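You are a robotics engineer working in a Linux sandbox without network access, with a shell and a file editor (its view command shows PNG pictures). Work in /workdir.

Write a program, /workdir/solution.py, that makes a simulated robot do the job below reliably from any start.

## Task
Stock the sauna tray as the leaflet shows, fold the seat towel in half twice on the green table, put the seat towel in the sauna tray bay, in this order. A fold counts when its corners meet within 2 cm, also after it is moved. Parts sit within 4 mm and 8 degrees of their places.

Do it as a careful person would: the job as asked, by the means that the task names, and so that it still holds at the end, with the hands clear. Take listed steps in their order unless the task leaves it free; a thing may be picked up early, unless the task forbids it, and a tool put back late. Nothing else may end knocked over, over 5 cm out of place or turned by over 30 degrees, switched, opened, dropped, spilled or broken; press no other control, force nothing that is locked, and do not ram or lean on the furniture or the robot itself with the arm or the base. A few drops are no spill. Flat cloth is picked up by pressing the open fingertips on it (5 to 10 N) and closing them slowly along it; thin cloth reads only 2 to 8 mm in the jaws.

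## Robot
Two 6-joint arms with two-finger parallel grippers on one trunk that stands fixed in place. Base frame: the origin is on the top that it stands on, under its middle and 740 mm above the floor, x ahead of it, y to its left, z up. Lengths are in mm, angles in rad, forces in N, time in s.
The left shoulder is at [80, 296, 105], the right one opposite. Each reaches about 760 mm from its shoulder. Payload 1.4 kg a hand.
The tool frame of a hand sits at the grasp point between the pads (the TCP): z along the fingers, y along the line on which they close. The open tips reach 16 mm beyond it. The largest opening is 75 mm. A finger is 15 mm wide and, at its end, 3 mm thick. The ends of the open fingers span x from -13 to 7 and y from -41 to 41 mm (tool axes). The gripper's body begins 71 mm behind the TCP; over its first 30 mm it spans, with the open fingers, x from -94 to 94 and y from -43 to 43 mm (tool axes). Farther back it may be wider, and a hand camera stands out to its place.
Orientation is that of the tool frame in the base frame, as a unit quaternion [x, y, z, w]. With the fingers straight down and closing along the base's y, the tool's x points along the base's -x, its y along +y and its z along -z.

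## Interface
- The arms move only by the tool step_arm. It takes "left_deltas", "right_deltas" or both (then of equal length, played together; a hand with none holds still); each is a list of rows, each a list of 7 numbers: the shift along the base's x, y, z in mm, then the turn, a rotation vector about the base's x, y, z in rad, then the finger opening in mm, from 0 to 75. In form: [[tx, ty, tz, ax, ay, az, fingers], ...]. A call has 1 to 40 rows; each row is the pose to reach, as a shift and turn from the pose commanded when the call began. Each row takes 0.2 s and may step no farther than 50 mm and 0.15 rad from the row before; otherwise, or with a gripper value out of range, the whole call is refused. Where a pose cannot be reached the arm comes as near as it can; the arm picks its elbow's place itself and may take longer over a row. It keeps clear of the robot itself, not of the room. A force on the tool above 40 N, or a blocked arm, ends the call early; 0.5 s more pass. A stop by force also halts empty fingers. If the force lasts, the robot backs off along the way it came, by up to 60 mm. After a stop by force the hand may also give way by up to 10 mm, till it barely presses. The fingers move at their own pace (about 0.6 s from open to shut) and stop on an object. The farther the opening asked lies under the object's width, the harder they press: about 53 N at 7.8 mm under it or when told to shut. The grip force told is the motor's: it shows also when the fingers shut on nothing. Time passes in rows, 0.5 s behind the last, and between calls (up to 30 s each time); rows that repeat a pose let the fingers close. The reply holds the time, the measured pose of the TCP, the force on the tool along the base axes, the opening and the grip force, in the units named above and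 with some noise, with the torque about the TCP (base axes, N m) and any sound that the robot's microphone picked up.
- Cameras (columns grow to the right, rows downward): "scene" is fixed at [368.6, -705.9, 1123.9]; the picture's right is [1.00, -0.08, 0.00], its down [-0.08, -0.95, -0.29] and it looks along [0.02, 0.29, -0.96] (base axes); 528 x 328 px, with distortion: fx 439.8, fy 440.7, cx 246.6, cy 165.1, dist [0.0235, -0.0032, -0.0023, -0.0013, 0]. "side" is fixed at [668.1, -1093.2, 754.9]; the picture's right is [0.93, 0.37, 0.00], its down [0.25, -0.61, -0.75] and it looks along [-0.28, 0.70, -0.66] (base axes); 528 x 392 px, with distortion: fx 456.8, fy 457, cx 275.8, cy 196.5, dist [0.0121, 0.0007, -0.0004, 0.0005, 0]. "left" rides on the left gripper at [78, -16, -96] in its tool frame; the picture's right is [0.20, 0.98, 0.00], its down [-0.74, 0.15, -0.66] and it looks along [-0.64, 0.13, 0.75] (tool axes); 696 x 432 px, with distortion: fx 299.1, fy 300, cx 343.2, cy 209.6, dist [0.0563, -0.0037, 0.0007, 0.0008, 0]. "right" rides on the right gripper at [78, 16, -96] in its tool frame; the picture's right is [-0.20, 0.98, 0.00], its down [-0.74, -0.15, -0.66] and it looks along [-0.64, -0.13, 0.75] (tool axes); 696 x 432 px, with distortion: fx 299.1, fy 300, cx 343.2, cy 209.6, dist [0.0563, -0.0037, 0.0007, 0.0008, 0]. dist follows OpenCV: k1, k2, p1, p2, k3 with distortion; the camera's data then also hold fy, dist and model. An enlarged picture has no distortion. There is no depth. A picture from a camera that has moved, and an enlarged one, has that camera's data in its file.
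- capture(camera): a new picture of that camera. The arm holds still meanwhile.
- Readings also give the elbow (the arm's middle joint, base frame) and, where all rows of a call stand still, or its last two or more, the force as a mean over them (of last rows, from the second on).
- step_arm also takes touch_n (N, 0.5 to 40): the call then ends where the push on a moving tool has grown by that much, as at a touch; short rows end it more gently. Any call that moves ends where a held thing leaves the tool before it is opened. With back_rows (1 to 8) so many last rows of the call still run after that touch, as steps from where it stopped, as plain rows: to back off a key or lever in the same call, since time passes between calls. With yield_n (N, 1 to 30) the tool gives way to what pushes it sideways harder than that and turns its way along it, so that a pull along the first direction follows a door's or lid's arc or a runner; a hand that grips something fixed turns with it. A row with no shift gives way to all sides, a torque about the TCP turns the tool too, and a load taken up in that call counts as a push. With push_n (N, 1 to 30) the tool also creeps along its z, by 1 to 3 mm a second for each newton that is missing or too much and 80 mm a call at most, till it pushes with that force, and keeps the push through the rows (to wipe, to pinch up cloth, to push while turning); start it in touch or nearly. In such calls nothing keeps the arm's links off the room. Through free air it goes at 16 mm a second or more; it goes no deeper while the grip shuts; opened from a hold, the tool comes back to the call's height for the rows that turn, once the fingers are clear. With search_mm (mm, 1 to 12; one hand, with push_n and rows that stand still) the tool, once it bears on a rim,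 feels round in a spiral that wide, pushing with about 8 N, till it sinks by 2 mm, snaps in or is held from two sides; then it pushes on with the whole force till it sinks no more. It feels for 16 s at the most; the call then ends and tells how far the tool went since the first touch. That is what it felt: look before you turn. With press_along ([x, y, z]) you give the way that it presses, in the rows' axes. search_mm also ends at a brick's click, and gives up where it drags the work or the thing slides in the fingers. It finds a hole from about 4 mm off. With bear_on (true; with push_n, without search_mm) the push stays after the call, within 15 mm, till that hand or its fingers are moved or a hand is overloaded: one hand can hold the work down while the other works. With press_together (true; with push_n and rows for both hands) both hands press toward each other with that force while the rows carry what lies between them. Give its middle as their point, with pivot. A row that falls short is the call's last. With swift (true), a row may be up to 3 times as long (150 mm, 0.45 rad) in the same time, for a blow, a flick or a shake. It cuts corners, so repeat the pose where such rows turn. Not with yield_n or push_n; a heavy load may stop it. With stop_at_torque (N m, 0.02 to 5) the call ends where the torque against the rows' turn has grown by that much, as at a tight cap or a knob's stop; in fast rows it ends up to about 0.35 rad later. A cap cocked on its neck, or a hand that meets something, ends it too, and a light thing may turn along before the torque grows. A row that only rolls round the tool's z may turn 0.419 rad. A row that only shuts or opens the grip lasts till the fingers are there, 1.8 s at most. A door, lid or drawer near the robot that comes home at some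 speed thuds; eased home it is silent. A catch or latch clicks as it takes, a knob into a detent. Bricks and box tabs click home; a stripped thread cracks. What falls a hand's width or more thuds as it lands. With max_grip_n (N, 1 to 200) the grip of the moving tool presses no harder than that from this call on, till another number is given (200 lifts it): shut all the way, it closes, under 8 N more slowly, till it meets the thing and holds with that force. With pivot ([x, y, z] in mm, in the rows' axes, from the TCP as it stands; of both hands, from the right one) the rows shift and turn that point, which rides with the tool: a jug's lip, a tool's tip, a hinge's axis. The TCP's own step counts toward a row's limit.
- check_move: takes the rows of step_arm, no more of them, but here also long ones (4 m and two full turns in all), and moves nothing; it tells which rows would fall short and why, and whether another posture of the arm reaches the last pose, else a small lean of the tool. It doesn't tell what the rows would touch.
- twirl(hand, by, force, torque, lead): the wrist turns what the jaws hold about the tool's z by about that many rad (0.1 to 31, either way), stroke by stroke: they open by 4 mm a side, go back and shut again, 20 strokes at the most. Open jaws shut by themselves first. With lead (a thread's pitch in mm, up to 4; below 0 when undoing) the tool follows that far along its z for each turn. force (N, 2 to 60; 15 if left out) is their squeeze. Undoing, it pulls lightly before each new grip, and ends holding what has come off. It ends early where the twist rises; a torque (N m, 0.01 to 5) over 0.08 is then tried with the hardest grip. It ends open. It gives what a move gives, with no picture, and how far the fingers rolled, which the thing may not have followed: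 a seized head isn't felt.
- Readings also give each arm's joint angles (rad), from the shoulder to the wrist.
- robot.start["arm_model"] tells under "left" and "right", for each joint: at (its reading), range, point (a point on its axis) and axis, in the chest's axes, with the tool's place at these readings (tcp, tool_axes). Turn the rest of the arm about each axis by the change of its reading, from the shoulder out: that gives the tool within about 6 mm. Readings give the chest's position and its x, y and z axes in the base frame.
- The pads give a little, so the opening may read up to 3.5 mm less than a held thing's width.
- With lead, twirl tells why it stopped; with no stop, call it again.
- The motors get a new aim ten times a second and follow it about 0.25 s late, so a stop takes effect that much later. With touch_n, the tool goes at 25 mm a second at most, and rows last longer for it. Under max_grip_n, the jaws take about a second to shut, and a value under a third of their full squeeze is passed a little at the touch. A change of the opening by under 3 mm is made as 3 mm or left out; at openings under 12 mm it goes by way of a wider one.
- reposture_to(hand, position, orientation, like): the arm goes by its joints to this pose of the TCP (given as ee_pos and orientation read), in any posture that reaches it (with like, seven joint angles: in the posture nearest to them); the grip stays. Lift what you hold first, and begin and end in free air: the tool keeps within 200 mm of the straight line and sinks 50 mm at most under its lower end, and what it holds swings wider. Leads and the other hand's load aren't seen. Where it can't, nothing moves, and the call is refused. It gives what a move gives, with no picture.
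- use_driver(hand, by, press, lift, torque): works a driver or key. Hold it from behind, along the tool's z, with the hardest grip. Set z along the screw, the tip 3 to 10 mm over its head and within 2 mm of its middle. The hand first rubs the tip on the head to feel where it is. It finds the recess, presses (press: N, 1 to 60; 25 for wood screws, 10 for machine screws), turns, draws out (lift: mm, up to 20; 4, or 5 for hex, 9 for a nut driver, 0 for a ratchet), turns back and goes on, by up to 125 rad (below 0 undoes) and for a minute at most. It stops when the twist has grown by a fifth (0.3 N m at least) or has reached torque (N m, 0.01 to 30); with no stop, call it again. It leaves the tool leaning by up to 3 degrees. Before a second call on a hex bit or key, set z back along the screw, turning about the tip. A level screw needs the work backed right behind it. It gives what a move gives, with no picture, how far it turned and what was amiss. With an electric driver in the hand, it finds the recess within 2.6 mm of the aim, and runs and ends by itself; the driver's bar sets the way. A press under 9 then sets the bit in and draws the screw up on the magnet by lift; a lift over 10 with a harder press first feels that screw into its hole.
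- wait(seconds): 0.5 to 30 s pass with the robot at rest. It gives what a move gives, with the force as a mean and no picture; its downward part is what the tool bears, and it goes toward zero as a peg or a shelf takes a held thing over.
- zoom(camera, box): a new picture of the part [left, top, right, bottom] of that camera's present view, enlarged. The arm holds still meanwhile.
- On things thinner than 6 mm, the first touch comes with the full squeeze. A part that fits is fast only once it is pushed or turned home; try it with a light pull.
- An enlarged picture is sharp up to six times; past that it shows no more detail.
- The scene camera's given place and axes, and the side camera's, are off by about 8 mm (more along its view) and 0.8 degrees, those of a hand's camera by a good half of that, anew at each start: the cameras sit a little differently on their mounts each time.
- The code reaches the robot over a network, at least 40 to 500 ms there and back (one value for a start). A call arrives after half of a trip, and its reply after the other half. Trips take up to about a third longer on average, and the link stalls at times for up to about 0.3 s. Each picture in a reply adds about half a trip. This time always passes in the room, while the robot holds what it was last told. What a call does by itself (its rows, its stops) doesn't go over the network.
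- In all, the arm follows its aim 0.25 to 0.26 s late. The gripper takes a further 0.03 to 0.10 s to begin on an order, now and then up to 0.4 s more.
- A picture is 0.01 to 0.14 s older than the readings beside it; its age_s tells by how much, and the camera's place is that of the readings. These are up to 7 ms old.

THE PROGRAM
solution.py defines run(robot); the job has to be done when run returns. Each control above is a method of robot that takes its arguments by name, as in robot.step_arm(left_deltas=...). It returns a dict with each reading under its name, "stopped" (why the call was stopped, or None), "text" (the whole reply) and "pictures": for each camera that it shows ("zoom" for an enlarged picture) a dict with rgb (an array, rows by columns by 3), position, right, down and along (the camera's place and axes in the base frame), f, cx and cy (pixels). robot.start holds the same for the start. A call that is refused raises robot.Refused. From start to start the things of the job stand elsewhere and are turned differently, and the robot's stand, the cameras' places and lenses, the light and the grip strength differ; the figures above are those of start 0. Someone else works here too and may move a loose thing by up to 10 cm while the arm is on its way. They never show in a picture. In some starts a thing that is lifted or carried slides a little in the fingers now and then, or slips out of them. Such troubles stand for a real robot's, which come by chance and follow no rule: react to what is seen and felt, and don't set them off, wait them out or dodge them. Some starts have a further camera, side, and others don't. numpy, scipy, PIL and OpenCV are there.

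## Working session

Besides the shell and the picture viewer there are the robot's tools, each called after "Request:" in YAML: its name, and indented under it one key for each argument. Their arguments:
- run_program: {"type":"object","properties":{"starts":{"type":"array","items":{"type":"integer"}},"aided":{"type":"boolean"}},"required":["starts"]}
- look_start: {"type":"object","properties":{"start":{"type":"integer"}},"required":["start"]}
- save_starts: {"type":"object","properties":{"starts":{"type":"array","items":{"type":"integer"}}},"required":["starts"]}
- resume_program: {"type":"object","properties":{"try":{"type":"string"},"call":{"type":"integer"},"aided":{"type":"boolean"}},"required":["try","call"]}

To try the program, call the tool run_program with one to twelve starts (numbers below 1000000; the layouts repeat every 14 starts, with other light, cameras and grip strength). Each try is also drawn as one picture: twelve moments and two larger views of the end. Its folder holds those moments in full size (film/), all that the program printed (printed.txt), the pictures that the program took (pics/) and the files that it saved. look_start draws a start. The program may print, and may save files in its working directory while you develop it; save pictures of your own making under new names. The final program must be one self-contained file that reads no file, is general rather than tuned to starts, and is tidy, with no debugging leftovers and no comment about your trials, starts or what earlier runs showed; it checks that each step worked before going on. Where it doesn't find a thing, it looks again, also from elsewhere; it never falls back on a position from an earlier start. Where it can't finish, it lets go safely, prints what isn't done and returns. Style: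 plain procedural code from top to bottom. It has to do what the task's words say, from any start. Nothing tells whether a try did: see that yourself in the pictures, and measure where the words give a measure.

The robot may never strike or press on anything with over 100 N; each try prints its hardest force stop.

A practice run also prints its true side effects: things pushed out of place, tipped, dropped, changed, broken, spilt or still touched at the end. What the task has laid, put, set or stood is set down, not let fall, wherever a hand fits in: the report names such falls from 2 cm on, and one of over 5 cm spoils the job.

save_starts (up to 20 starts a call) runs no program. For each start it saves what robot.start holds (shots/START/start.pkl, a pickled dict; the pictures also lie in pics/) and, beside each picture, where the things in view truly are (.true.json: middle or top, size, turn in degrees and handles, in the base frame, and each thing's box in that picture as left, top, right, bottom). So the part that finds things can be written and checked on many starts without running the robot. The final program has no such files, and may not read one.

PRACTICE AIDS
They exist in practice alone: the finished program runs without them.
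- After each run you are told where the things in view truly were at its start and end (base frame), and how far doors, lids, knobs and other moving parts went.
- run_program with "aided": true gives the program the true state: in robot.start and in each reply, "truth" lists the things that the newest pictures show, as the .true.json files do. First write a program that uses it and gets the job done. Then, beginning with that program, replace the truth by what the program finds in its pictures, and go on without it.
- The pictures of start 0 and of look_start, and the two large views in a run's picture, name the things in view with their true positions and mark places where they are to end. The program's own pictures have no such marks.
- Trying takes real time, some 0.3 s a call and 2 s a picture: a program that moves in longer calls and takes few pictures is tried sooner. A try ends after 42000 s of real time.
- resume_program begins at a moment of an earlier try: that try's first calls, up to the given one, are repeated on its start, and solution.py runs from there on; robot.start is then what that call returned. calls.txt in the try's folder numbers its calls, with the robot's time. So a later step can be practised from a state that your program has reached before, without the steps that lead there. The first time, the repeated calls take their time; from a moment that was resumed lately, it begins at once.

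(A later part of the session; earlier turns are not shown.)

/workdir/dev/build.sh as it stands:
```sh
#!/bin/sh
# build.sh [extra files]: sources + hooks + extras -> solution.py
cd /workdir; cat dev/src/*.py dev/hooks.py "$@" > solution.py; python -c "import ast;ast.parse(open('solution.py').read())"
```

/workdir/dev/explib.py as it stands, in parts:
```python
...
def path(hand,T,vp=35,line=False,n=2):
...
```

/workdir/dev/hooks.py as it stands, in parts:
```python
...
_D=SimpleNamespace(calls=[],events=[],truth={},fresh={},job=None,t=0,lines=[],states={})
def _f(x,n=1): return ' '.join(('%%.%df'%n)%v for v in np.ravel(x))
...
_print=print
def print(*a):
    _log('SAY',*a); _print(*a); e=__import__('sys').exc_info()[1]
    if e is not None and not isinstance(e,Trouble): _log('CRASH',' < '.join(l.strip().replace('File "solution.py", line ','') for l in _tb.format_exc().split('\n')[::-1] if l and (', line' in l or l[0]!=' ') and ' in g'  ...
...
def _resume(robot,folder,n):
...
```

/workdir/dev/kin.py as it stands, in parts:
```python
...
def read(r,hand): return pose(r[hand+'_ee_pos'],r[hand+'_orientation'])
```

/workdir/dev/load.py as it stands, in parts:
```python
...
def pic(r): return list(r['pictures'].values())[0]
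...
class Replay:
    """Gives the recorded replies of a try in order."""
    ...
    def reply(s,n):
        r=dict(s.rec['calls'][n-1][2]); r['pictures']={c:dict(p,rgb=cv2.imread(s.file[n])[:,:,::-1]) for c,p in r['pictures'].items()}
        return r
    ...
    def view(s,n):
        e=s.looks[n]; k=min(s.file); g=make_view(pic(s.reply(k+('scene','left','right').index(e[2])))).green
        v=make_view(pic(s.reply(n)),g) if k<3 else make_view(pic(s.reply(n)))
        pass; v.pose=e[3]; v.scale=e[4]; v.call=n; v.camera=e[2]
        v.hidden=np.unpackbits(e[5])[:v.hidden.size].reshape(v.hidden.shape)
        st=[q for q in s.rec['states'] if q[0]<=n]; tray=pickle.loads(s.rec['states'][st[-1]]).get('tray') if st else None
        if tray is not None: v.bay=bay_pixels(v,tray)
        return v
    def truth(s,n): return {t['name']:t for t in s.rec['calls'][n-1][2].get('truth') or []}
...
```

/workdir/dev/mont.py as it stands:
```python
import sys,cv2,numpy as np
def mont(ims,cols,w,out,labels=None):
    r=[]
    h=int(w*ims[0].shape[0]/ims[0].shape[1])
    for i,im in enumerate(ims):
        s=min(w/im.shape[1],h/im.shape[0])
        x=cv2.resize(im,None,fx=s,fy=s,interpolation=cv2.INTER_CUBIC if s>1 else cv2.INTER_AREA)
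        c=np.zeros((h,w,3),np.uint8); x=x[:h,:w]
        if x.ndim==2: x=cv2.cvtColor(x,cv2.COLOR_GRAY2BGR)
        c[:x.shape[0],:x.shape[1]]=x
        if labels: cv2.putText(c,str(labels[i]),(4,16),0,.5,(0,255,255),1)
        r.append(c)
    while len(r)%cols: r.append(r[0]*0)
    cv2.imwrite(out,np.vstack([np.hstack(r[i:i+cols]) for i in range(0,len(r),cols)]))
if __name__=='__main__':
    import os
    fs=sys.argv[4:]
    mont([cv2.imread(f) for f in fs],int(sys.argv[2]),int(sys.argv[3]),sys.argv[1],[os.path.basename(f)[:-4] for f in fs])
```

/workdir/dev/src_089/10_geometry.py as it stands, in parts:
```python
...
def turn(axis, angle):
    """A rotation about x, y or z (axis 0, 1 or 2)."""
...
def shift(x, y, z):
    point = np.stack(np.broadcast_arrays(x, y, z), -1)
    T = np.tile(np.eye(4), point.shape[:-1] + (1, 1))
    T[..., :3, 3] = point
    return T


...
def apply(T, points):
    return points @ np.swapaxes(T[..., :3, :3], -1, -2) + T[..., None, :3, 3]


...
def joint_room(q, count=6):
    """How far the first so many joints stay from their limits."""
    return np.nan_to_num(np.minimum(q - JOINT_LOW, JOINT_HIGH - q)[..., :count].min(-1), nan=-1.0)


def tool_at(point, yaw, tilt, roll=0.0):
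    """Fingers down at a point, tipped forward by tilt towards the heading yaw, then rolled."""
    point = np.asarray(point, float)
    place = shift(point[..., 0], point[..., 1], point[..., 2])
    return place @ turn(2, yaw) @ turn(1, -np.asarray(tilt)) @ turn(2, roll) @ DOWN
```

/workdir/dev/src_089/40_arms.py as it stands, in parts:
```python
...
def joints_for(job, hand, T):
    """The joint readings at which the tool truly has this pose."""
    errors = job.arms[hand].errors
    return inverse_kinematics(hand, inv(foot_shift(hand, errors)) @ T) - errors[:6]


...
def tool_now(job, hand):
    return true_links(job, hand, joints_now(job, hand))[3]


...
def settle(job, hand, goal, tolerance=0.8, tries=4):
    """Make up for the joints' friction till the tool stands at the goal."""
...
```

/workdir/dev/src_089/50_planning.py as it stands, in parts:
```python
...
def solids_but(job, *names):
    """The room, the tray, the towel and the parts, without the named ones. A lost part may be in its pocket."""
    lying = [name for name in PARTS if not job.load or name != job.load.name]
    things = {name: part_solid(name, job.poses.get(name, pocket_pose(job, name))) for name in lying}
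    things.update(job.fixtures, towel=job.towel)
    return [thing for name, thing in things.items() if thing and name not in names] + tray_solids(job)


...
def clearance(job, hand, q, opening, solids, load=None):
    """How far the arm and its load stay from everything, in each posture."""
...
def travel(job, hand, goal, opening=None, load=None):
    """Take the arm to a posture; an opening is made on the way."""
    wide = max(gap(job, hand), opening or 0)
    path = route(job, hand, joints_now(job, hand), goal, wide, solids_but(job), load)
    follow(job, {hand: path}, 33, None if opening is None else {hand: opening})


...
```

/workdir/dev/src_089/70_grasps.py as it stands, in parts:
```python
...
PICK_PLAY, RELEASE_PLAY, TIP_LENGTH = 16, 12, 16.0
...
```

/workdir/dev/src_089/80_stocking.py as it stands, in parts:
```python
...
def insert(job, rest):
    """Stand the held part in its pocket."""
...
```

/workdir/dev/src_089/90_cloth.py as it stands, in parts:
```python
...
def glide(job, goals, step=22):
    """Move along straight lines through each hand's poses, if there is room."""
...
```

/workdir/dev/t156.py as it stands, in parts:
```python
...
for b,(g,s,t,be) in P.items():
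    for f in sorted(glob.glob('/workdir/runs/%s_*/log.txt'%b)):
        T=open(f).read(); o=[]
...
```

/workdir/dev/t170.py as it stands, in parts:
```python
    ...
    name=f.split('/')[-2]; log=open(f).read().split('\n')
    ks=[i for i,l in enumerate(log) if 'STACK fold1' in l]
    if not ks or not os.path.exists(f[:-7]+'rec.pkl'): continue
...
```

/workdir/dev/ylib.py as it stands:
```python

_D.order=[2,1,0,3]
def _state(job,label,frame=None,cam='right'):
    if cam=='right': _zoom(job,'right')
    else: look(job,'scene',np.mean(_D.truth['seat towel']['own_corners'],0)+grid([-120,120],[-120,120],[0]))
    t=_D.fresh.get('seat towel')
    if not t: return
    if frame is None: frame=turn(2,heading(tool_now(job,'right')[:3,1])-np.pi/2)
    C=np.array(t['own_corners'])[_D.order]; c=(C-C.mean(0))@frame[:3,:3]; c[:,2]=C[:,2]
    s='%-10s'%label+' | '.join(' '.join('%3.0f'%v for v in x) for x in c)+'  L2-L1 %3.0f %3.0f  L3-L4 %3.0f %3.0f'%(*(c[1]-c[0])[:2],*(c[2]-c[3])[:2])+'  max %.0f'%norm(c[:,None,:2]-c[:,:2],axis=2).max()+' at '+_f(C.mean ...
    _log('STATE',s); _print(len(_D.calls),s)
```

```bash
cd /workdir && diff dev/src_086/95_folding.py dev/src/95_folding.py | head -40; cat > dev/t173.py <<'EOF'
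import glob,re,numpy as np
for f in sorted(glob.glob('/workdir/runs/08[4-8]_*/log.txt')+glob.glob('/workdir/runs/09*/log.txt')):
    log=open(f).read().split('\n'); k=[i for i,l in enumerate(log) if 'STACK bay' in l]
    if not k: continue
    k=k[0]; last=lambda s:[l for l in log[:k] if s in l][-1]
    def pts(l): return np.array([[float(x) for x in p.split()[:3]] for p in l.split('] ')[1].split('|')])
    T,G=pts(last(' TOOK ')),pts(last(' GRIP ')); o=np.argsort(-T[:,2]-0.3*T[:,1]*np.sign(T[:,1].mean()))
    st=lambda l:np.array([[float(x) for x in p.split()[:3]] for p in re.split('fold2|bay',l)[1].split('|')])
    A,B=st(last('STACK fold2')),st(log[k])
    for X in (A,B):
        if X[0,0]>X[1,0]: X[[0,1]]=X[[1,0]]
    g=lambda P:'|'.join('%3.0f%4.0f%4.0f'%tuple(p) for p in P)
    print(f.split('/')[-2].replace('_start',''),g(T[o]),last(' TOOK ').split()[-1],' G',g(G[o]) if len(G)==4 else '', ' dv',' '.join('%3.0f'%v for v in (B-A)[:,1]),' du',' '.join('%3.0f'%v for v in (B-A)[:,0]),'err',last(' corner ').split('true')[1][:14])
EOF
python dev/t173.py
```

```text
8c8
< GAIN = 9.5
---
> GAIN = 12.5
37,39c37,40
<         corner = corners_of(towel_outline(job, [look(job, hand)]), frame, -1)[hand]
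<         if corner.square or corner.merit > (corners[hand].merit if hand in corners else -0.3):
<             corners[hand] = corner
---
>         with suppress(Trouble):
>             corner = corners_of(towel_outline(job, [look(job, hand)]), frame, -1)[hand]
>             if corner.square or corner.merit > (corners[hand].merit if hand in corners else -0.3):
>                 corners[hand] = corner
63c64
<     end = edge_frame(lower) @ shift(-0.5, -GAIN, 3 * TOWEL_THICKNESS) @ turn(2, -0.034)
---
>     end = edge_frame(lower) @ shift(0.5, -GAIN, 3 * TOWEL_THICKNESS) @ turn(2, -0.03)
98c99
<     grips, beside = widened(grips, -6), shift(-5, span(near) / 2 - 2, 0)
---
>     grips, beside = widened(grips, -6), shift(-5, span(near) / 2 - 3, 0)
084181 -26  -6  21|-36 -15  10|-47  -3 -17|-34  -0 -30 11.0  G -24  -7  26|-32 -12  19|-46  -2 -15|-35   4 -26  dv   1   0   1  -1  du  -1   1   0   0 err #3 err 2.3 -4.
084185 -26 -10  21|-40 -18  12|-33  -7 -25|-23  -6 -32 11.8  G -20 -11  28|-32 -17  20|-29  -6 -24|-21  -4 -29  dv   2  -5   1   2  du   0  -1   1   1 err #0 err 2.4 2.1
085188 -28 -12  25|-42 -16  17|-43 -10   2|-31   1 -32 11.8  G -22 -12  30|-34 -19  21|-39  -6   4|-28  -0 -31  dv  -1  -1   2   0  du   1  -1   1   0 err #3 err 2.0 -5.
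085190 -26 -21  21|-40 -27  15|-47  -9   1|-37  -5 -31 11.2  G -27 -17  30|-37 -21  26|-43  -9   5|-35  -4 -29  dv   4   0  -2  -1  du   0  -1   0   1 err #3 err 0.4 0.9
085192 -30 -17  24|-42 -19  12|-43 -13  -1|-33  -6 -30 12.2  G -26 -14  33|-36 -22  23|-42  -7   6|-34  -3 -26  dv  -1  -4   2   4  du   0  -1   0   0 err #3 err 3.1 0.5
085193 -22 -17  20|-38 -17  10|-35 -10   5|-34  -3 -12 11.1  G -13 -16  24|-29 -15  15|-26 -13   8|-28  -1 -14  dv   1   5  -4  -2  du  -1  -2  -2   4 err #3 err -4.3 -2
085194 -26  -5  24|-36 -14  17|-43  -2 -24|-34   2 -32 11.3  G -22  -4  28|-30 -11  24|-41   0 -25|-33   5 -29  dv  -2  -2   3   0  du  -2  -2   1   3 err #3 err 4.9 -4.
085200 -24  -9  24|-35 -15  18|-36 -16  11|-31  -2 -28 9.4  G -18  -8  20|-29 -12  10|-28 -16   6|-30  -0 -30  dv  10  -3   0  -6  du   1  -3   0   1 err #3 err 5.3 -5.
085201 -24 -23  22|-44 -19   7|-38 -13   3|-36  -6  -6 12.5  G -20 -17  27|-39 -16  14|-35  -4   8|-34  -2  -6  dv  -3 -13  15   1  du  -3  -9   7   5 err #0 err 2.1 -0.
086197 -28  -9  21|-37 -16  13|-41 -14   5|-33  -4 -31 11.3  G -24  -8  29|-31 -15  20|-38 -13   9|-33  -0 -24  dv   1  -1   3  -3  du  -2  -1   0   3 err #3 err 8.6 -2.
086203 -23  -9  23|-32 -17  13|-37 -14   3|-34  -4 -27 12.2  G -18  -6  28|-28 -12  20|-35 -11   8|-33   3 -22  dv   4   0   0  -4  du   0   0   0   2 err #3 err 6.1 -3.
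086205 -29  -9  20|-38 -14  15|-38 -15   3|-35  -6 -32 12.2  G -28  -8  34|-35 -15  28|-39 -11  14|-41  -2 -21  dv   0   1   0  -2  du   0  -1   0   1 err #3 err 4.8 0.8
086207 -16  -8  22|-27 -13  13|-46  -2 -14|-39   5 -30 10.7  G -12  -5  23|-23 -11  13|-41   0 -14|-37   7 -28  dv  11   2   0 -12  du  -3   5   2  -4 err #3 err 3.1 -0.
086208 -29  -8  19|-35 -16  10|-48   1 -17|-27   2 -33 11.0  G -24  -6  24|-34 -11  12|-46   5 -16|-27   5 -31  dv  -7   9   2  -5  du  -4  -5   6   3 err #3 err 8.8 0.0
087198 -23 -17  21|-25 -19   4|-42  -8   3|-34  -3 -27 11.2  G -16 -16  24|-22 -19   7|-39  -8   7|-33  -3 -24  dv  11  -1  -4  -6  du  -5   2   1   1 err #0 err -8.1 -3
087199 -29  -9  23|-41 -18  16|-51  -6 -12|-37  -1 -25 11.3  G -24  -9  27|-32 -17  23|-48  -5 -10|-35   0 -21  dv   0  -1   2   0  du  -3   0   2   1 err #3 err 0.2 -3.
087202 -32  -8  24|-41 -15  19|-40 -14   7|-38  -5 -28 11.8  G -26  -6  29|-34 -15  23|-38 -10   9|-37  -2 -28  dv  -1   1   1  -1  du  -1   0   0   2 err #3 err 1.3 -0.
087210 -28 -11  29|-45 -16  12|-38 -11   6|-33  -4  -5 12.9  G -19 -17  31|-33 -19  23|-34  -9   8|-28  -2  -7  dv   2   5  -1  -5  du  -2  -1  -1   2 err #3 err -4.5 1.
087229 -25  -8  24|-31 -15  13|-35 -14   2|-32  -2 -25 12.2  G -23  -8  30|-28 -12  19|-34 -12   4|-33   2 -23  dv   1   0   1  -1  du  -1  -1   0   3 err #0 err -5.6 -4
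087243 -26  -8  24|-34 -14  16|-36 -14   2|-32  -6 -27 12.2  G -19  -6  27|-27 -13  22|-33 -11   5|-31  -1 -25  dv  -1  -2   4   0  du  -3   0   0   3 err #3 err 8.6 -1.
088195 -25 -16  20|-41 -20  16|-40 -18  -1|-40  -4 -25 12.6  G -20 -16  29|-34 -18  28|-36 -16  10|-41  -2 -20  dv  -2   0   3  -1  du  -2   0   1   0 err #3 err 1.4 -1.
088206 -28  -9  21|-38 -18  15|-51  -8 -14|-36   1 -28 11.1  G -27  -9  28|-33 -16  26|-50  -8  -8|-36   0 -22  dv   1   0   1  -3  du  -1  -1   1   0 err #3 err 5.3 -2.
088211 -26  -7  21|-35 -14  13|-39 -16  -0|-34  -1 -27 11.9  G -21  -7  28|-30 -14  23|-36 -16   4|-33   4 -22  dv   2   1   0  -2  du  -3   1   0   1 err #0 err -9.5 1.
088214 -22  -5  25|-36 -12  19|-42  -3 -18|-33   1 -22 12.3  G -15  -4  23|-25 -10  21|-35   0 -23|-28   6 -24  dv  -2  -1   3   0  du   0   0  -1   1 err #0 err -5.0 -1
088219 -30 -11  21|-40 -16  17|-39 -15  -2|-39  -6 -28 12.5  G -29 -11  32|-37 -15  28|-43 -14   8|-42  -4 -19  dv  -1   2   2  -3  du  -4   0  -1   4 err #3 err 5.2 0.7
088221 -29  -6  23|-38 -12  17|-41 -11  -0|-36   3 -25 12.9  G -20  -5  27|-28 -13  22|-34 -13   2|-32   4 -24  dv   0  -2   3  -1  du  -1  -2   0   2 err #3 err 4.6 -8.
088222 -24  -9  22|-34 -12  12|-35 -12   5|-32  -3 -27 11.5  G -19  -8  27|-30 -11  20|-33  -9  11|-32  -1 -26  dv   1   1  -1   0  du  -2  -2   0   3 err #3 err -4.0 -0
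088224 -33 -12  25|-43 -12  13|-40 -16   4|-40  -4 -22 11.9  G -28 -11  31|-38 -11  21|-35 -14   8|-39  -2 -21  dv  -1   6  -3  -3  du  -2   0   0   3 err #2 err 3.3 -4.
088257 -32 -21  18|-23  -6  21|-38  -4 -10|-32  -3 -34 9.2  G -32 -11  24|-23  -2  25|-36   1 -11|-32   1 -33  dv  10  -5  -2  -2  du  -4   2   0   2 err #0 err -4.5 2.
091207 -21  -4  22|-30 -11  14|-37  -2 -13|-33   4 -27 12.0  G -11  -2  23|-19 -10  23|-32  -0 -13|-28   5 -26  dv   3   1   0  -3  du  -3   2   1   0 err #0 err -1.0 -9
```

```bash
cd /workdir && grep -n "def hand_spheres" -B8 -A16 dev/src/15_body.py | cut -c1-200; grep -n "def tool_at" -A6 dev/src/*.py | cut -c1-200; grep -E "^4(4[5-9]|5[0-9]|6[0-9]|7[0-3]) " runs/091_start207/log.txt | grep -v corner | cut -c1-140; head -5 runs/091_start207/calls.txt; tail -2 runs/091_start207/calls.txt
```

```text
5-    return np.linspace(start, end, count, dtype=float)
6-
7-
8-def moved(T, balls):
9-    centres = apply(T, balls[:, :3])
10-    return np.concatenate([centres, np.broadcast_to(balls[:, 3:], centres.shape[:-1] + (1,))], -1)
11-
12-
13:def hand_spheres(hand, opening):
14-    """The convex pieces of a hand in its tool frame, each as rows of centre and radius."""
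15-    slices = [(14, -8, 2, 3), (4, -16, 3, 3), (-8, -27, 5, 4), (-22, -39, 7, 4), (-38, -56, 10, 4), (-55, -82, 13, 4)]
16-    finger = [spheres((7 - r, opening / 2 + r, z, r), (back + r, opening / 2 + r, z, r), n) for z, back, r, n in slices]
17-    fingers = [np.vstack(rows) * [1, side, 1, 1] for side in (-1, 1) for rows in (finger[:4], finger[3:])]
18-    rail = np.c_[grid(np.linspace(-82, -7, 4), np.linspace(-31, 31, 4), [-82]), np.full(16, 15)]
19-    motor = np.vstack([spheres((-44, 0, -112, 32), (-44, 0, -170, 38), 4), spheres((-80, -14, -108, 17), (-80, 14, -108, 17), 2)])
20-    camera = np.array([[86, 17 * SIDE[hand], -110, 20.0]])
21-    return fingers + [rail, motor, camera, spheres((-10, 0, -125, 8), (75, 14 * SIDE[hand], -122, 8), 7)]
22-
23-
24-# Upper arm, forearm and wrist in their own frames, and the foot that they stand on.
25-LINK_SPHERES = [np.vstack([[0, 0, 0, 54], np.c_[grid([0], [-14, 14], np.linspace(38, UPPER_ARM, 7)), np.full(14, 33)]]),
26-                np.vstack([spheres((0, 0, 0, 45), (60, 0, 60, 42), 3), spheres((100, 0, 60, 38), (245, 0, 60, 40), 5)]),
27-                np.vstack([spheres((0, 0, 0, 40), (65, 0, -WRIST_DROP, 40), 4), [[25, 0, -WRIST_DROP, 38]]])]
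28-FOOT_SPHERES = spheres((0, 0, -75, 55), (0, 0, 0, 55), 3)
dev/src/10_geometry.py:123:def tool_at(point, yaw, tilt, roll=0.0):
dev/src/10_geometry.py-124-    """Fingers down at a point, tipped forward by tilt towards the heading yaw, then rolled."""
dev/src/10_geometry.py-125-    point = np.asarray(point, float)
dev/src/10_geometry.py-126-    place = shift(point[..., 0], point[..., 1], point[..., 2])
dev/src/10_geometry.py-127-    return place @ turn(2, yaw) @ turn(1, -np.asarray(tilt)) @ turn(2, roll) @ DOWN
445 t758   step r 1 d -0.5 1.4 0.6 at 152 -76 35 F -0 -1 0 gap 74.9 0.2  
446 t760   step r 8 d 0.0 0.0 0.0 at 152 -77 24 F -0 1 6 gap 74.9 0.1 {'push_n': 7} 
447 t761   step r 4 d 0.0 0.0 0.0 at 152 -76 23 F 1 1 11 gap 74.9 0.1 {'push_n': 7} 
448 t764   step r 11 d 24.7 -4.5 -0.6 at 176 -80 22 F -2 0 6 gap 13.3 3.3 {'push_n': 7} 
449 t765   step r 3 d 4.9 -1.0 1.6 at 182 -82 23 F -0 1 4 gap 7.0 31.3 {'max_grip_n': 200} 
450 t766   step r 1 d 0.0 0.0 0.0 at 182 -82 23 F -2 -1 6 gap 6.5 44.6 {'max_grip_n': 40} 
451 t767   step r 1 d 0.0 0.0 0.0 at 182 -82 23 F -2 -0 6 gap 6.5 44.4 {'max_grip_n': 200} 
451 t767 PINCHED right 6.5 0.1 -0.1 0.7 yaw 78 lean 19
452 t767 TOOK right [0 3] 12 3 -18 | 16 4 15 gap 6.5
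453 t772   step l 20 d 153.4 -55.5 98.3 at 383 12 115 F -2 0 -1 gap 4.4 51.7  
453 t772   step r 20 d 150.7 -52.9 91.9 at 334 -134 114 F -0 0 0 gap 6.2 43.5  
454 t774   step l 9 d 38.0 -18.8 -7.6 at 420 -6 108 F 1 -1 -0 gap 4.4 51.8  
454 t774   step r 9 d 26.6 -12.3 -10.9 at 360 -147 103 F -1 -0 -1 gap 6.2 43.6  
455 t779   step l 18 d 54.4 -19.5 -36.7 at 472 -28 72 F -3 1 0 gap 4.4 52.1  
455 t779   step r 18 d 47.2 -16.4 -25.7 at 407 -163 77 F -2 -0 -0 gap 6.2 43.5  
456 t779 LOWER 463 -216
457 t782   step l 10 d 14.9 -1.0 -24.9 at 485 -29 47 F -2 2 -0 gap 4.4 52.1  
457 t782   step r 10 d 13.2 -4.6 -23.7 at 421 -168 54 F -0 -0 -0 gap 6.2 43.8  
458 t782 LOWER 463 -216
459 t784   step l 10 d 6.1 -1.6 -7.9 at 490 -31 40 F -4 1 -0 gap 4.4 52.1  
459 t784   step r 10 d 3.4 -1.0 -7.6 at 424 -168 47 F 0 -0 0 gap 6.2 43.5  
460 t784 GRIP right [0 1 2 3] 11 2 -21 | 20 -56 35 | 26 -50 35 | 15 4 12 gap 6.2
460 t784 LET_DOWN
461 t786   step l 4 d 17.0 8.8 7.5 at 510 -18 43 F -3 1 -1 gap 43.9 0.0  
462 t788   step l 6 d -3.8 7.7 65.2 at 507 -12 108 F 2 -2 0 gap 43.9 0.1  
463 t788 LOWER 463 -217
464 t789   step r 1 d 0.5 -2.2 0.0 at 424 -170 46 F -0 0 -0 gap 6.2 43.2  
465 t792   step r 11 d 52.3 -19.0 -5.8 at 473 -188 41 F -2 0 1 gap 26.0 0.1  
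466 t794   step r 4 d -0.3 -0.1 50.0 at 475 -189 91 F -3 0 -2 gap 26.0 0.2  
466 t794 INSPECT_FOLD
467 t798   step l 15 d -340.1 213.1 177.7 at 168 201 290 F 0 -1 0 gap 43.9 0.0  
468 t802   step r 20 d -281.0 -484.5 148.6 at 194 -673 237 F 0 -1 0 gap 26.0 0.2  
469 t806   step r 14 d -361.4 117.2 94.3 at -167 -558 331 F 0 -0 -0 gap 26.0 0.2  
471 t806  outline s471 362 TRUE 465 -211 13 | 464 -215 5 | 455 -217 3 | 456 -212 31 open 0.27
471 t806 SIDES 166 171 200 190
471 t806 STACK fold2 -4 -5 3 | 4 0 5 | 4 4 13 | -4 0 31 max 12
472 t806 PEEK  TRUE 465 -211 13 | 464 -215 5 | 455 -217 3 | 456 -212 31 open 0.27
473 t806 STATE fold2      -4  -5   3 |   4   0   5 |   4   4  13 |  -4   0  31  L2-L1   8   5  L3-L4   8   4  max 12 at 460 -214
473 t806 STOW
1 0.1 s capture
2 0.2 s capture
3 0.4 s capture
4 1.3 s step_arm
5 1.4 s capture
510 863.5 s zoom
511 863.7 s zoom
```

```bash
cd /workdir && cat > dev/y2.py <<'EOF'

def _jog(job,pushes,inset=22,axis=0):
    C=np.array(_D.truth['seat towel']['own_corners']); B=job.bench; c=apply(inv(B),C)
    if axis==0: F=B@shift(c[:,0].max(),c[:,1].mean()+inset,0); yaw=np.pi/2; sw=0.2
    else: F=B@shift(c[:,0].mean()-inset,c[:,1].min(),0)@turn(2,-np.pi/2); yaw=np.pi/2; sw=0.2
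    def at(x,z):
        T=F@tool_at([x,0,z],yaw,0.1)
        T=max((T@turn(0,s*sw) for s in (1,-1)),key=lambda T:-T[:3,2]@F[:3,0])
        return T@shift(0,0,-TIP_LENGTH)
    travel(job,'right',joints_for(job,'right',at(20,60)),0)
    glide(job,{'right':[at(18,4)]},10); settle(job,'right',at(18,4))
    for p in pushes:
        glide(job,{'right':[at(4-p,4)]},4); _state(job,'push %d'%p,B); _print('   tip',_f((inv(F)@tool_now(job,'right')@shift(0,0,16))[:3,3]))
        glide(job,{'right':[at(18,4)]},8); _state(job,' back',B)
    glide(job,{'right':[at(20,60)]},14)
def _main(robot):
    job=_resume(robot,'091_start207',473); job.folds=2; _state(job,'fold2',job.bench,'scene')
    _jog(job,[4,8,12,18])
    _jog(job,[4,8,12,18],axis=1)
EOF
sed -i 's#p=dict(rec\[.calls.\]\[i\]\[2\]\[.pictures.\]\[c\],rgb=cv2.imread(glob.glob(./workdir/runs/%s/pics/%03d_%s.png.%(folder,i+1,c))#p=dict(rec0["calls"][i][2]["pictures"][c],rgb=cv2.imread(glob.glob("/workdir/runs/%s/pics/%03d_%s.png"%(folder0,i+1,c))#; s#^    import glob$#    import glob; folder0=sorted(glob.glob("/workdir/runs/*"+folder[3:]+"/rec.pkl"))[0].split("/")[-2] if rec["calls"][0][0]=="old" else folder; rec0=_pk.load(open("/workdir/runs/"+folder0+"/rec.pkl","rb"))#' dev/hooks.py; grep -n "rec0" dev/hooks.py | cut -c1-160; sh dev/build.sh dev/xlib.py dev/ylib.py dev/y2.py
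```

```text
112:    import glob; folder0=sorted(glob.glob("/workdir/runs/*"+folder[3:]+"/rec.pkl"))[0].split("/")[-2] if rec["calls"][0][0]=="old" else folder; rec0=_pk.loa
114:        p=dict(rec0["calls"][i][2]["pictures"][c],rgb=cv2.imread(glob.glob("/workdir/runs/%s/pics/%03d_%s.png"%(folder0,i+1,c))[0])[:,:,::-1]); job.cameras[
```

Request:
resume_program:
  try: "091_start207"
  call: 473
  aided: true

```text
start 207: the program ran to its end; ended at 808 s after 5 calls; force stops 0; side effects: none; picture: runs/092_start207/film.png
truly, at the start (base frame, mm): tar shampoo bottle middle [280.0, -460.0, 57.0], turned -133.0 degrees; lotion bottle middle [419.0, -204.0, 52.0], turned -52.0 degrees; birch scent bottle middle [304.0, -328.0, 49.0], turned 95.0 degrees; sauna honey bottle middle [175.0, -342.0, 40.0], turned 51.0 degrees; tar soap bar middle [350.0, -264.0, 35.0], turned -135.0 degrees; sauna sand timer middle [374.0, -346.0, 9.0], turned -49.0 degrees; nail brush middle [199.0, -427.0, 43.0], turned -88.0 degrees; pumice stone middle [234.0, -389.0, 38.0], turned -64.0 degrees; seat towel middle [276.0, -142.0, 21.0], its own corners [[243.0, -131.0, 3.0], [152.0, -144.0, 4.0], [249.0, -253.0, 4.0], [352.0, -19.0, 3.0]], 28% lying open; green table top [375.0, -191.0, 0.0], turned -45.0 degrees; sauna tray bay top [541.0, -463.0, 5.0], turned -45.0 degrees; sauna tray middle [502.0, -502.0, 15.0], turned -45.0 degrees
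truly, at the end (base frame, mm): tar shampoo bottle middle [466.0, -675.0, 63.0], turned -149.0 degrees; lotion bottle middle [331.0, -539.0, 58.0], turned -84.0 degrees; birch scent bottle middle [422.0, -628.0, 55.0], turned -26.0 degrees; sauna honey bottle middle [376.0, -585.0, 46.0], turned -39.0 degrees; tar soap bar middle [505.0, -630.0, 41.0], turned 135.0 degrees; sauna sand timer middle [459.0, -583.0, 71.0], turned -45.0 degrees; nail brush middle [418.0, -540.0, 49.0], turned -45.0 degrees; pumice stone middle [372.0, -496.0, 44.0], turned -45.0 degrees; seat towel middle [418.0, -100.0, 12.0], its own corners [[465.0, -211.0, 13.0], [464.0, -215.0, 5.0], [455.0, -217.0, 3.0], [456.0, -212.0, 31.0]], 27% lying open; green table top [375.0, -191.0, 0.0], turned -45.0 degrees; sauna tray bay top [541.0, -463.0, 5.0], turned -45.0 degrees
478 fold2      -4  -5   3 |   4   0   5 |   4   4  13 |  -4   0  31  L2-L1   8   5  L3-L4   8   4  max 12 at 460 -214
<run_path>.Trouble: no room for the right arm at its goal
478 t808 END cpu 1 rss 202 8
```

```bash
cd /workdir && cat > dev/t174.py <<'EOF'
exec(open('/workdir/dev/load.py').read())
R=Replay('086_start207'); job=R.job(467); B=job.bench
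c=apply(inv(B),np.array([[465.0, -211.0, 13.0], [464.0, -215.0, 5.0], [455.0, -217.0, 3.0], [456.0, -212.0, 31.0]]))
print(job.towel)
for axis in (0,1):
  F=B@shift(c[:,0].max(),c[:,1].mean()+22,0) if axis==0 else B@shift(c[:,0].mean()-22,c[:,1].min(),0)@turn(2,-np.pi/2)
  for yaw in (np.pi/2,-np.pi/2):
   for sw in (0,0.2):
    def at(x,z):
        T=F@tool_at([x,0,z],yaw,0.1)
        T=max((T@turn(0,s*sw) for s in (1,-1)),key=lambda T:-T[:3,2]@F[:3,0])
        return T@shift(0,0,-TIP_LENGTH)
    q=joints_for(job,'right',np.array([at(20,60),at(18,8),at(-14,8)]))
    print(axis,yaw,sw,joint_room(q),clearance(job,'right',q,0,solids_but(job)))
EOF
python dev/t174.py; grep -n "^def travel" -A22 dev/src/50_planning.py | cut -c1-170
```

```text
None
0 1.5707963267948966 0 [0.26 0.47 0.54] [31.8   9.29 13.49]
0 1.5707963267948966 0.2 [-0.12  0.15  0.27] [-48.48  -3.32  10.82]
0 -1.5707963267948966 0 [-0.07 -0.07 -0.11] [-26.97 -27.95 -44.8 ]
0 -1.5707963267948966 0.2 [-0.09 -0.03 -0.07] [-37.97 -13.92 -28.03]
1 1.5707963267948966 0 [0.44 0.63 0.59] [55.61 13.49 13.49]
1 1.5707963267948966 0.2 [0.58 0.77 0.76] [55.61 13.06 13.06]
1 -1.5707963267948966 0 [-0.48 -0.47 -0.4 ] [-191.51 -189.59 -160.42]
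1 -1.5707963267948966 0.2 [-0.56 -0.55 -0.47] [-223.11 -220.9  -187.26]
128:def travel(job, hand, goal, opening=None, load=None):
129-    """Take the arm to a posture; an opening is made on the way."""
130-    wide = max(gap(job, hand), opening or 0)
131-    path = route(job, hand, joints_now(job, hand), goal, wide, solids_but(job), load)
132-    follow(job, {hand: path}, 33, None if opening is None else {hand: opening})
133-
134-
135-def outlook(cameras, points):
136-    """How well hand cameras see the points: all of them past the shut fingers, and from steeply above."""
137-    x, y, z = np.moveaxis(apply(inv(cameras), points), -1, 0)
138-    free = np.minimum.reduce([1.05 * z - abs(x), y + 0.66 * z, np.maximum(abs(x) - 0.12 * z, 0) - 0.1 * z - y])
139-    seen = np.minimum(free / 60, 0.3)
140-    return seen.mean(1) + seen.min(1) + unit(cameras[:, None, :3, 3] - points)[..., 2].mean(1)
141-
142-
143-def viewpoints(job, hand, point, near, far, spread=None):
144-    """Postures in which the hand is well clear and its camera sees a point past the fingers.
145-
146-    With points that are spread round it, only those that overlook them well are given, the best first.
147-    """
148-    low, high, count = [-0.7, -0.6, -1.1, near, -0.3, -0.5], [0.7, 1.0, 1.1, far, 0.3, -0.2], 2500
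149-    if spread is not None:
150-        low, high, count = [-0.7, -0.6, -1.9, near, -0.65, -0.45], [0.7, 1.2, 1.9, far, 0.65, -0.1], 20000
```

```bash
cd /workdir && sed -i 's/yaw=np.pi\/2; sw=0.2$/yaw=np.pi\/2; sw=0.08/; s/at(18,4)/at(18,5)/g; s/at(4-p,4)/at(4-p,5)/' dev/y2.py && sh dev/build.sh dev/xlib.py dev/ylib.py dev/y2.py
```

```text
(no output)
```

Request:
resume_program:
  try: "091_start207"
  call: 473
  aided: true

```text
start 207: the program ran to its end; ended at 867 s after 52 calls; force stops 0; side effects: none; picture: runs/093_start207/film.png
truly, at the start (base frame, mm): tar shampoo bottle middle [280.0, -460.0, 57.0], turned -133.0 degrees; lotion bottle middle [419.0, -204.0, 52.0], turned -52.0 degrees; birch scent bottle middle [304.0, -328.0, 49.0], turned 95.0 degrees; sauna honey bottle middle [175.0, -342.0, 40.0], turned 51.0 degrees; tar soap bar middle [350.0, -264.0, 35.0], turned -135.0 degrees; sauna sand timer middle [374.0, -346.0, 9.0], turned -49.0 degrees; nail brush middle [199.0, -427.0, 43.0], turned -88.0 degrees; pumice stone middle [234.0, -389.0, 38.0], turned -64.0 degrees; seat towel middle [276.0, -142.0, 21.0], its own corners [[243.0, -131.0, 3.0], [152.0, -144.0, 4.0], [249.0, -253.0, 4.0], [352.0, -19.0, 3.0]], 28% lying open; green table top [375.0, -191.0, 0.0], turned -45.0 degrees; sauna tray bay top [541.0, -463.0, 5.0], turned -45.0 degrees; sauna tray middle [502.0, -502.0, 15.0], turned -45.0 degrees
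truly, at the end (base frame, mm): tar shampoo bottle middle [466.0, -675.0, 63.0], turned -149.0 degrees; lotion bottle middle [331.0, -539.0, 58.0], turned -84.0 degrees; birch scent bottle middle [422.0, -628.0, 55.0], turned -26.0 degrees; sauna honey bottle middle [376.0, -585.0, 46.0], turned -39.0 degrees; tar soap bar middle [505.0, -630.0, 41.0], turned 135.0 degrees; sauna sand timer middle [459.0, -583.0, 71.0], turned -45.0 degrees; nail brush middle [418.0, -540.0, 49.0], turned -45.0 degrees; pumice stone middle [372.0, -496.0, 44.0], turned -45.0 degrees; seat towel middle [415.0, -108.0, 12.0], its own corners [[454.0, -218.0, 14.0], [453.0, -223.0, 8.0], [448.0, -230.0, 3.0], [444.0, -216.0, 28.0]], 27% lying open; green table top [375.0, -191.0, 0.0], turned -45.0 degrees; sauna tray bay top [541.0, -463.0, 5.0], turned -45.0 degrees; leaflet middle [726.0, -264.0, 133.0], turned -50.0 degrees; sauna tray middle [502.0, -502.0, 15.0], turned -45.0 degrees
478 fold2      -4  -5   3 |   4   0   5 |   4   4  13 |  -4   0  31  L2-L1   8   5  L3-L4   8   4  max 12 at 460 -214
487 push 4     -2  -5   3 |   4   0   5 |   2   4  13 |  -4  -0  36  L2-L1   6   5  L3-L4   6   4  max 10 at 456 -212
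   tip -0.2 -0.6 5.0
489  back      -3  -5   3 |   5   1   3 |   4   5  13 |  -5  -1  31  L2-L1   8   6  L3-L4   9   5  max 12 at 460 -213
491 push 8     -2  -5   3 |   3   1   4 |   2   5  12 |  -3  -1  34  L2-L1   5   6  L3-L4   5   6  max 11 at 454 -211
   tip -3.3 -0.2 2.5
493  back      -4  -6   3 |   4   1   3 |   4   5  13 |  -4  -1  31  L2-L1   8   7  L3-L4   8   6  max 14 at 460 -213
495 push 12    -2  -6   3 |   3   1   3 |   1   6  11 |  -3  -2  35  L2-L1   5   7  L3-L4   5   8  max 12 at 450 -209
   tip -7.7 -0.8 2.7
497  back      -4  -6   3 |   5   2   3 |   4   6  13 |  -5  -2  32  L2-L1   9   8  L3-L4   9   8  max 14 at 458 -212
499 push 18    -1  -6   3 |   4   2   4 |   1   5  12 |  -4  -2  36  L2-L1   5   8  L3-L4   5   7  max 12 at 447 -208
   tip -12.5 -0.7 3.8
501  back      -3  -5   3 |   5   3   3 |   3   5  12 |  -5  -3  32  L2-L1   9   8  L3-L4   9   8  max 12 at 454 -212
510 push 4     -3  -7   3 |   5   0   4 |   4   3  12 |  -6   4  33  L2-L1   8   7  L3-L4  10  -1  max 12 at 455 -208
   tip 0.2 -1.2 5.1
512  back      -3  -7   3 |   5   0   4 |   3   4  12 |  -5   3  30  L2-L1   8   7  L3-L4   8   1  max 12 at 449 -220
514 push 8     -2  -9   3 |   4  -1   6 |   4   3  14 |  -5   7  33  L2-L1   5   8  L3-L4   9  -4  max 16 at 453 -211
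   tip -0.2 -0.4 6.1
516  back      -3  -8   3 |   5  -0   6 |   3   3  13 |  -5   5  30  L2-L1   8   8  L3-L4   8  -2  max 14 at 448 -223
518 push 12     0 -10   3 |   5  -1   7 |   3   3  15 |  -8   8  35  L2-L1   4   9  L3-L4  12  -5  max 20 at 455 -206
   tip -5.4 1.0 5.8
520  back       0  -9   3 |   5  -0   6 |   4   4  14 | -10   6  33  L2-L1   5   9  L3-L4  14  -2  max 18 at 448 -222
522 push 18     4 -10   3 |   5  -2   9 |   4   2  16 | -12  10  41  L2-L1   1   8  L3-L4  16  -8  max 25 at 457 -200
   tip -12.4 -0.2 7.3
524  back       1  -8   3 |   3   0   8 |   3   4  14 |  -7   4  28  L2-L1   2   8  L3-L4  10   1  max 15 at 450 -222
525 t866 END cpu 2 rss 203 8
```

```bash
cd /workdir && cat > dev/t175.py <<'EOF'
import sys,glob,cv2
sys.path.insert(0,'/workdir/dev')
from mont import mont
ims=[];labs=[]
for name in sys.argv[2:]:
    fs=sorted(glob.glob('/workdir/runs/%s/pics/*.png'%name),key=lambda f:int(f.split('/')[-1].split('_')[0]))
    for k in eval(sys.argv[1]): ims.append(cv2.imread(fs[k])); labs.append(name[9:]+' '+fs[k].split('/')[-1][:-4])
mont(ims,len(eval(sys.argv[1])),420,'/workdir/tmp/m.png',labs)
EOF
python dev/t175.py "(-6,-5,-4,-3)" 086_start207 087_start198 085_start200 087_start202
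```

```text
(no output)
```

View /workdir/tmp/m.png

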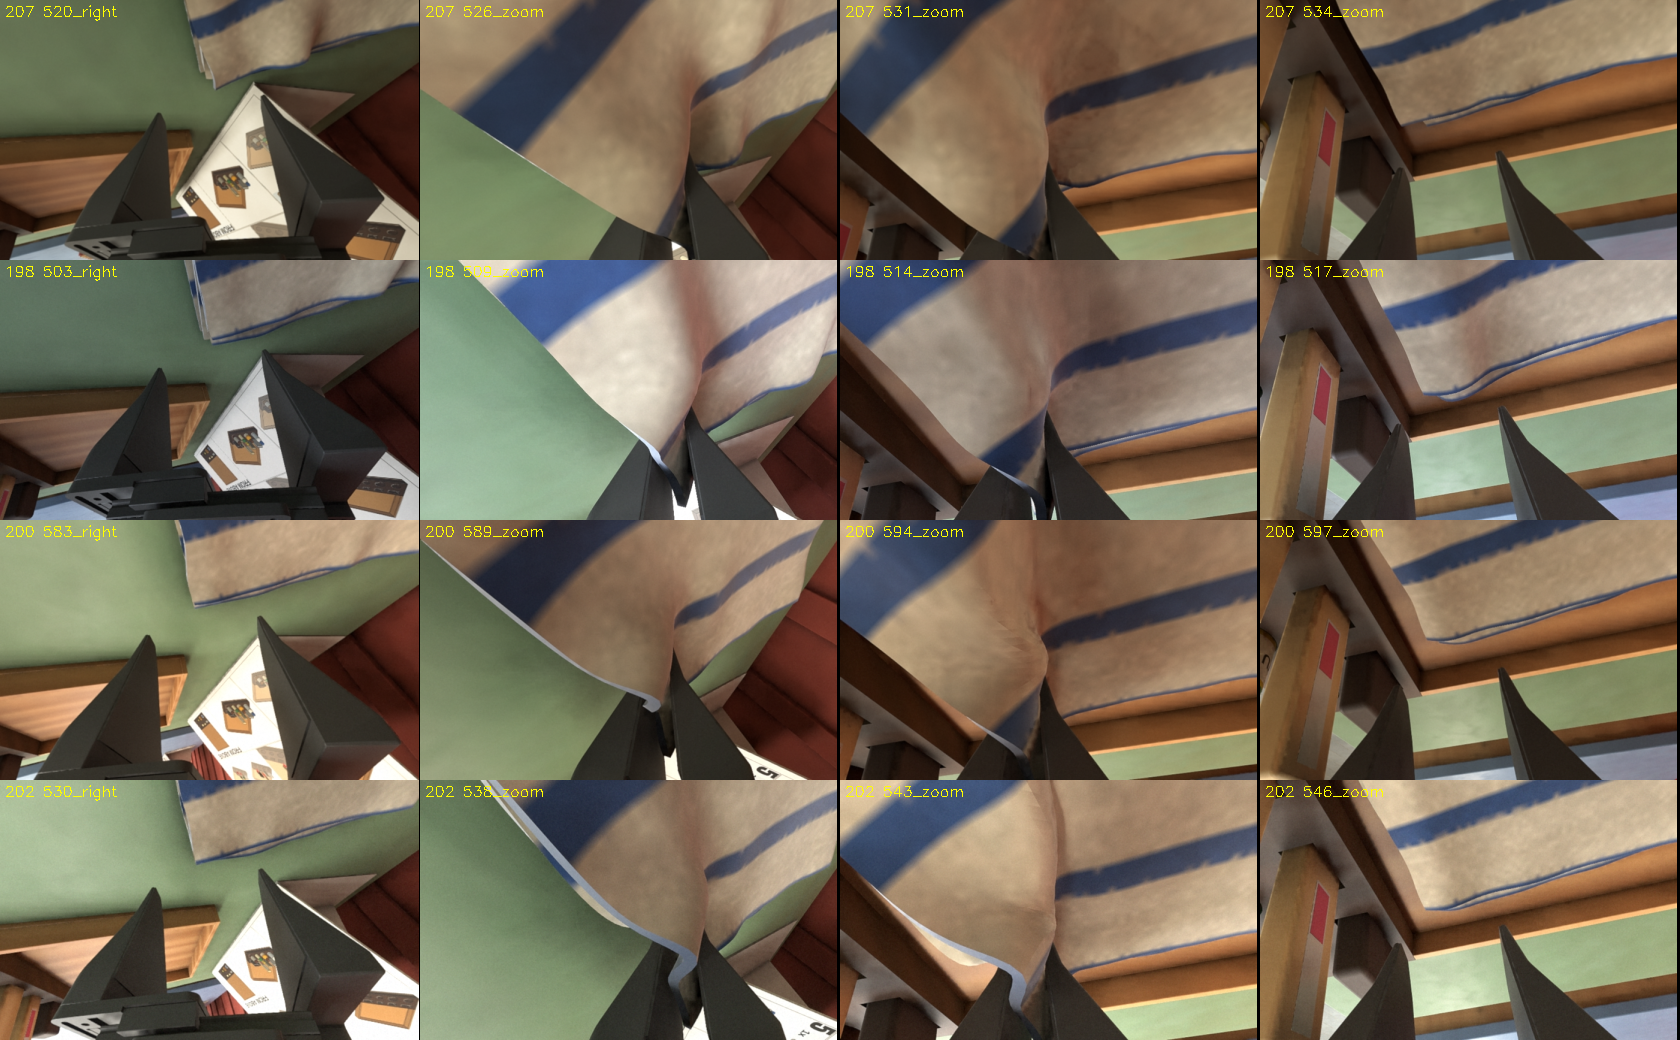

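```bash
cd /workdir && cat > dev/t176.py <<'EOF'
exec(open('/workdir/dev/load.py').read())
import re,os
rows=[]
for f in sorted(sum([glob.glob('/workdir/runs/%s_*/log.txt'%a) for a in sys.argv[1:]],[])):
    name=f.split('/')[-2]; log=open(f).read().split('\n'); k=[i for i,l in enumerate(log) if 'STACK bay' in l]
    if not k: continue
    k=k[0]; last=lambda s:[l for l in log[:k] if s in l][-1]
    R=Replay(name); n=int(last('STACK fold2').split()[0])+1; job=R.job(n); v=R.view(n)
    C=apply(inv(job.bench),np.array(R.truth(n)['seat towel']['own_corners'])).mean(0); s=1.4
    A=job.bench@np.array([[0,-1/s,0,C[0]+25],[-1/s,0,0,C[1]+210],[0,0,-1,20],[0,0,0,1]]); M=v.lens@(inv(v.pose)@A)[:3,[0,1,3]]
    im=cv2.warpPerspective(np.ascontiguousarray(pic(R.reply(n))['rgb'][:,:,::-1]),M,(int(230*s),int(110*s)),flags=cv2.WARP_INVERSE_MAP|cv2.INTER_LINEAR)
    near=[float(x) for x in last('STACK fold1').split('near')[1].split()[:3]]
    st=lambda l:np.array([[float(x) for x in p.split()[:3]] for p in re.split('fold2|bay',l)[1].split('|')])
    a,b=st(last('STACK fold2')),st(log[k])
    rows.append((near[1],im,'%s y%.0f f2 %.0f bay %.0f'%(name[9:],near[1],a[2,1]-a[3,1],b[2,1]-b[3,1])))
rows.sort(key=lambda r:r[0])
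mont([r[1] for r in rows],5,322,'/workdir/tmp/m.png',[r[2] for r in rows])
EOF
python dev/t176.py '08[4-8]'
```

```text
(no output)
```

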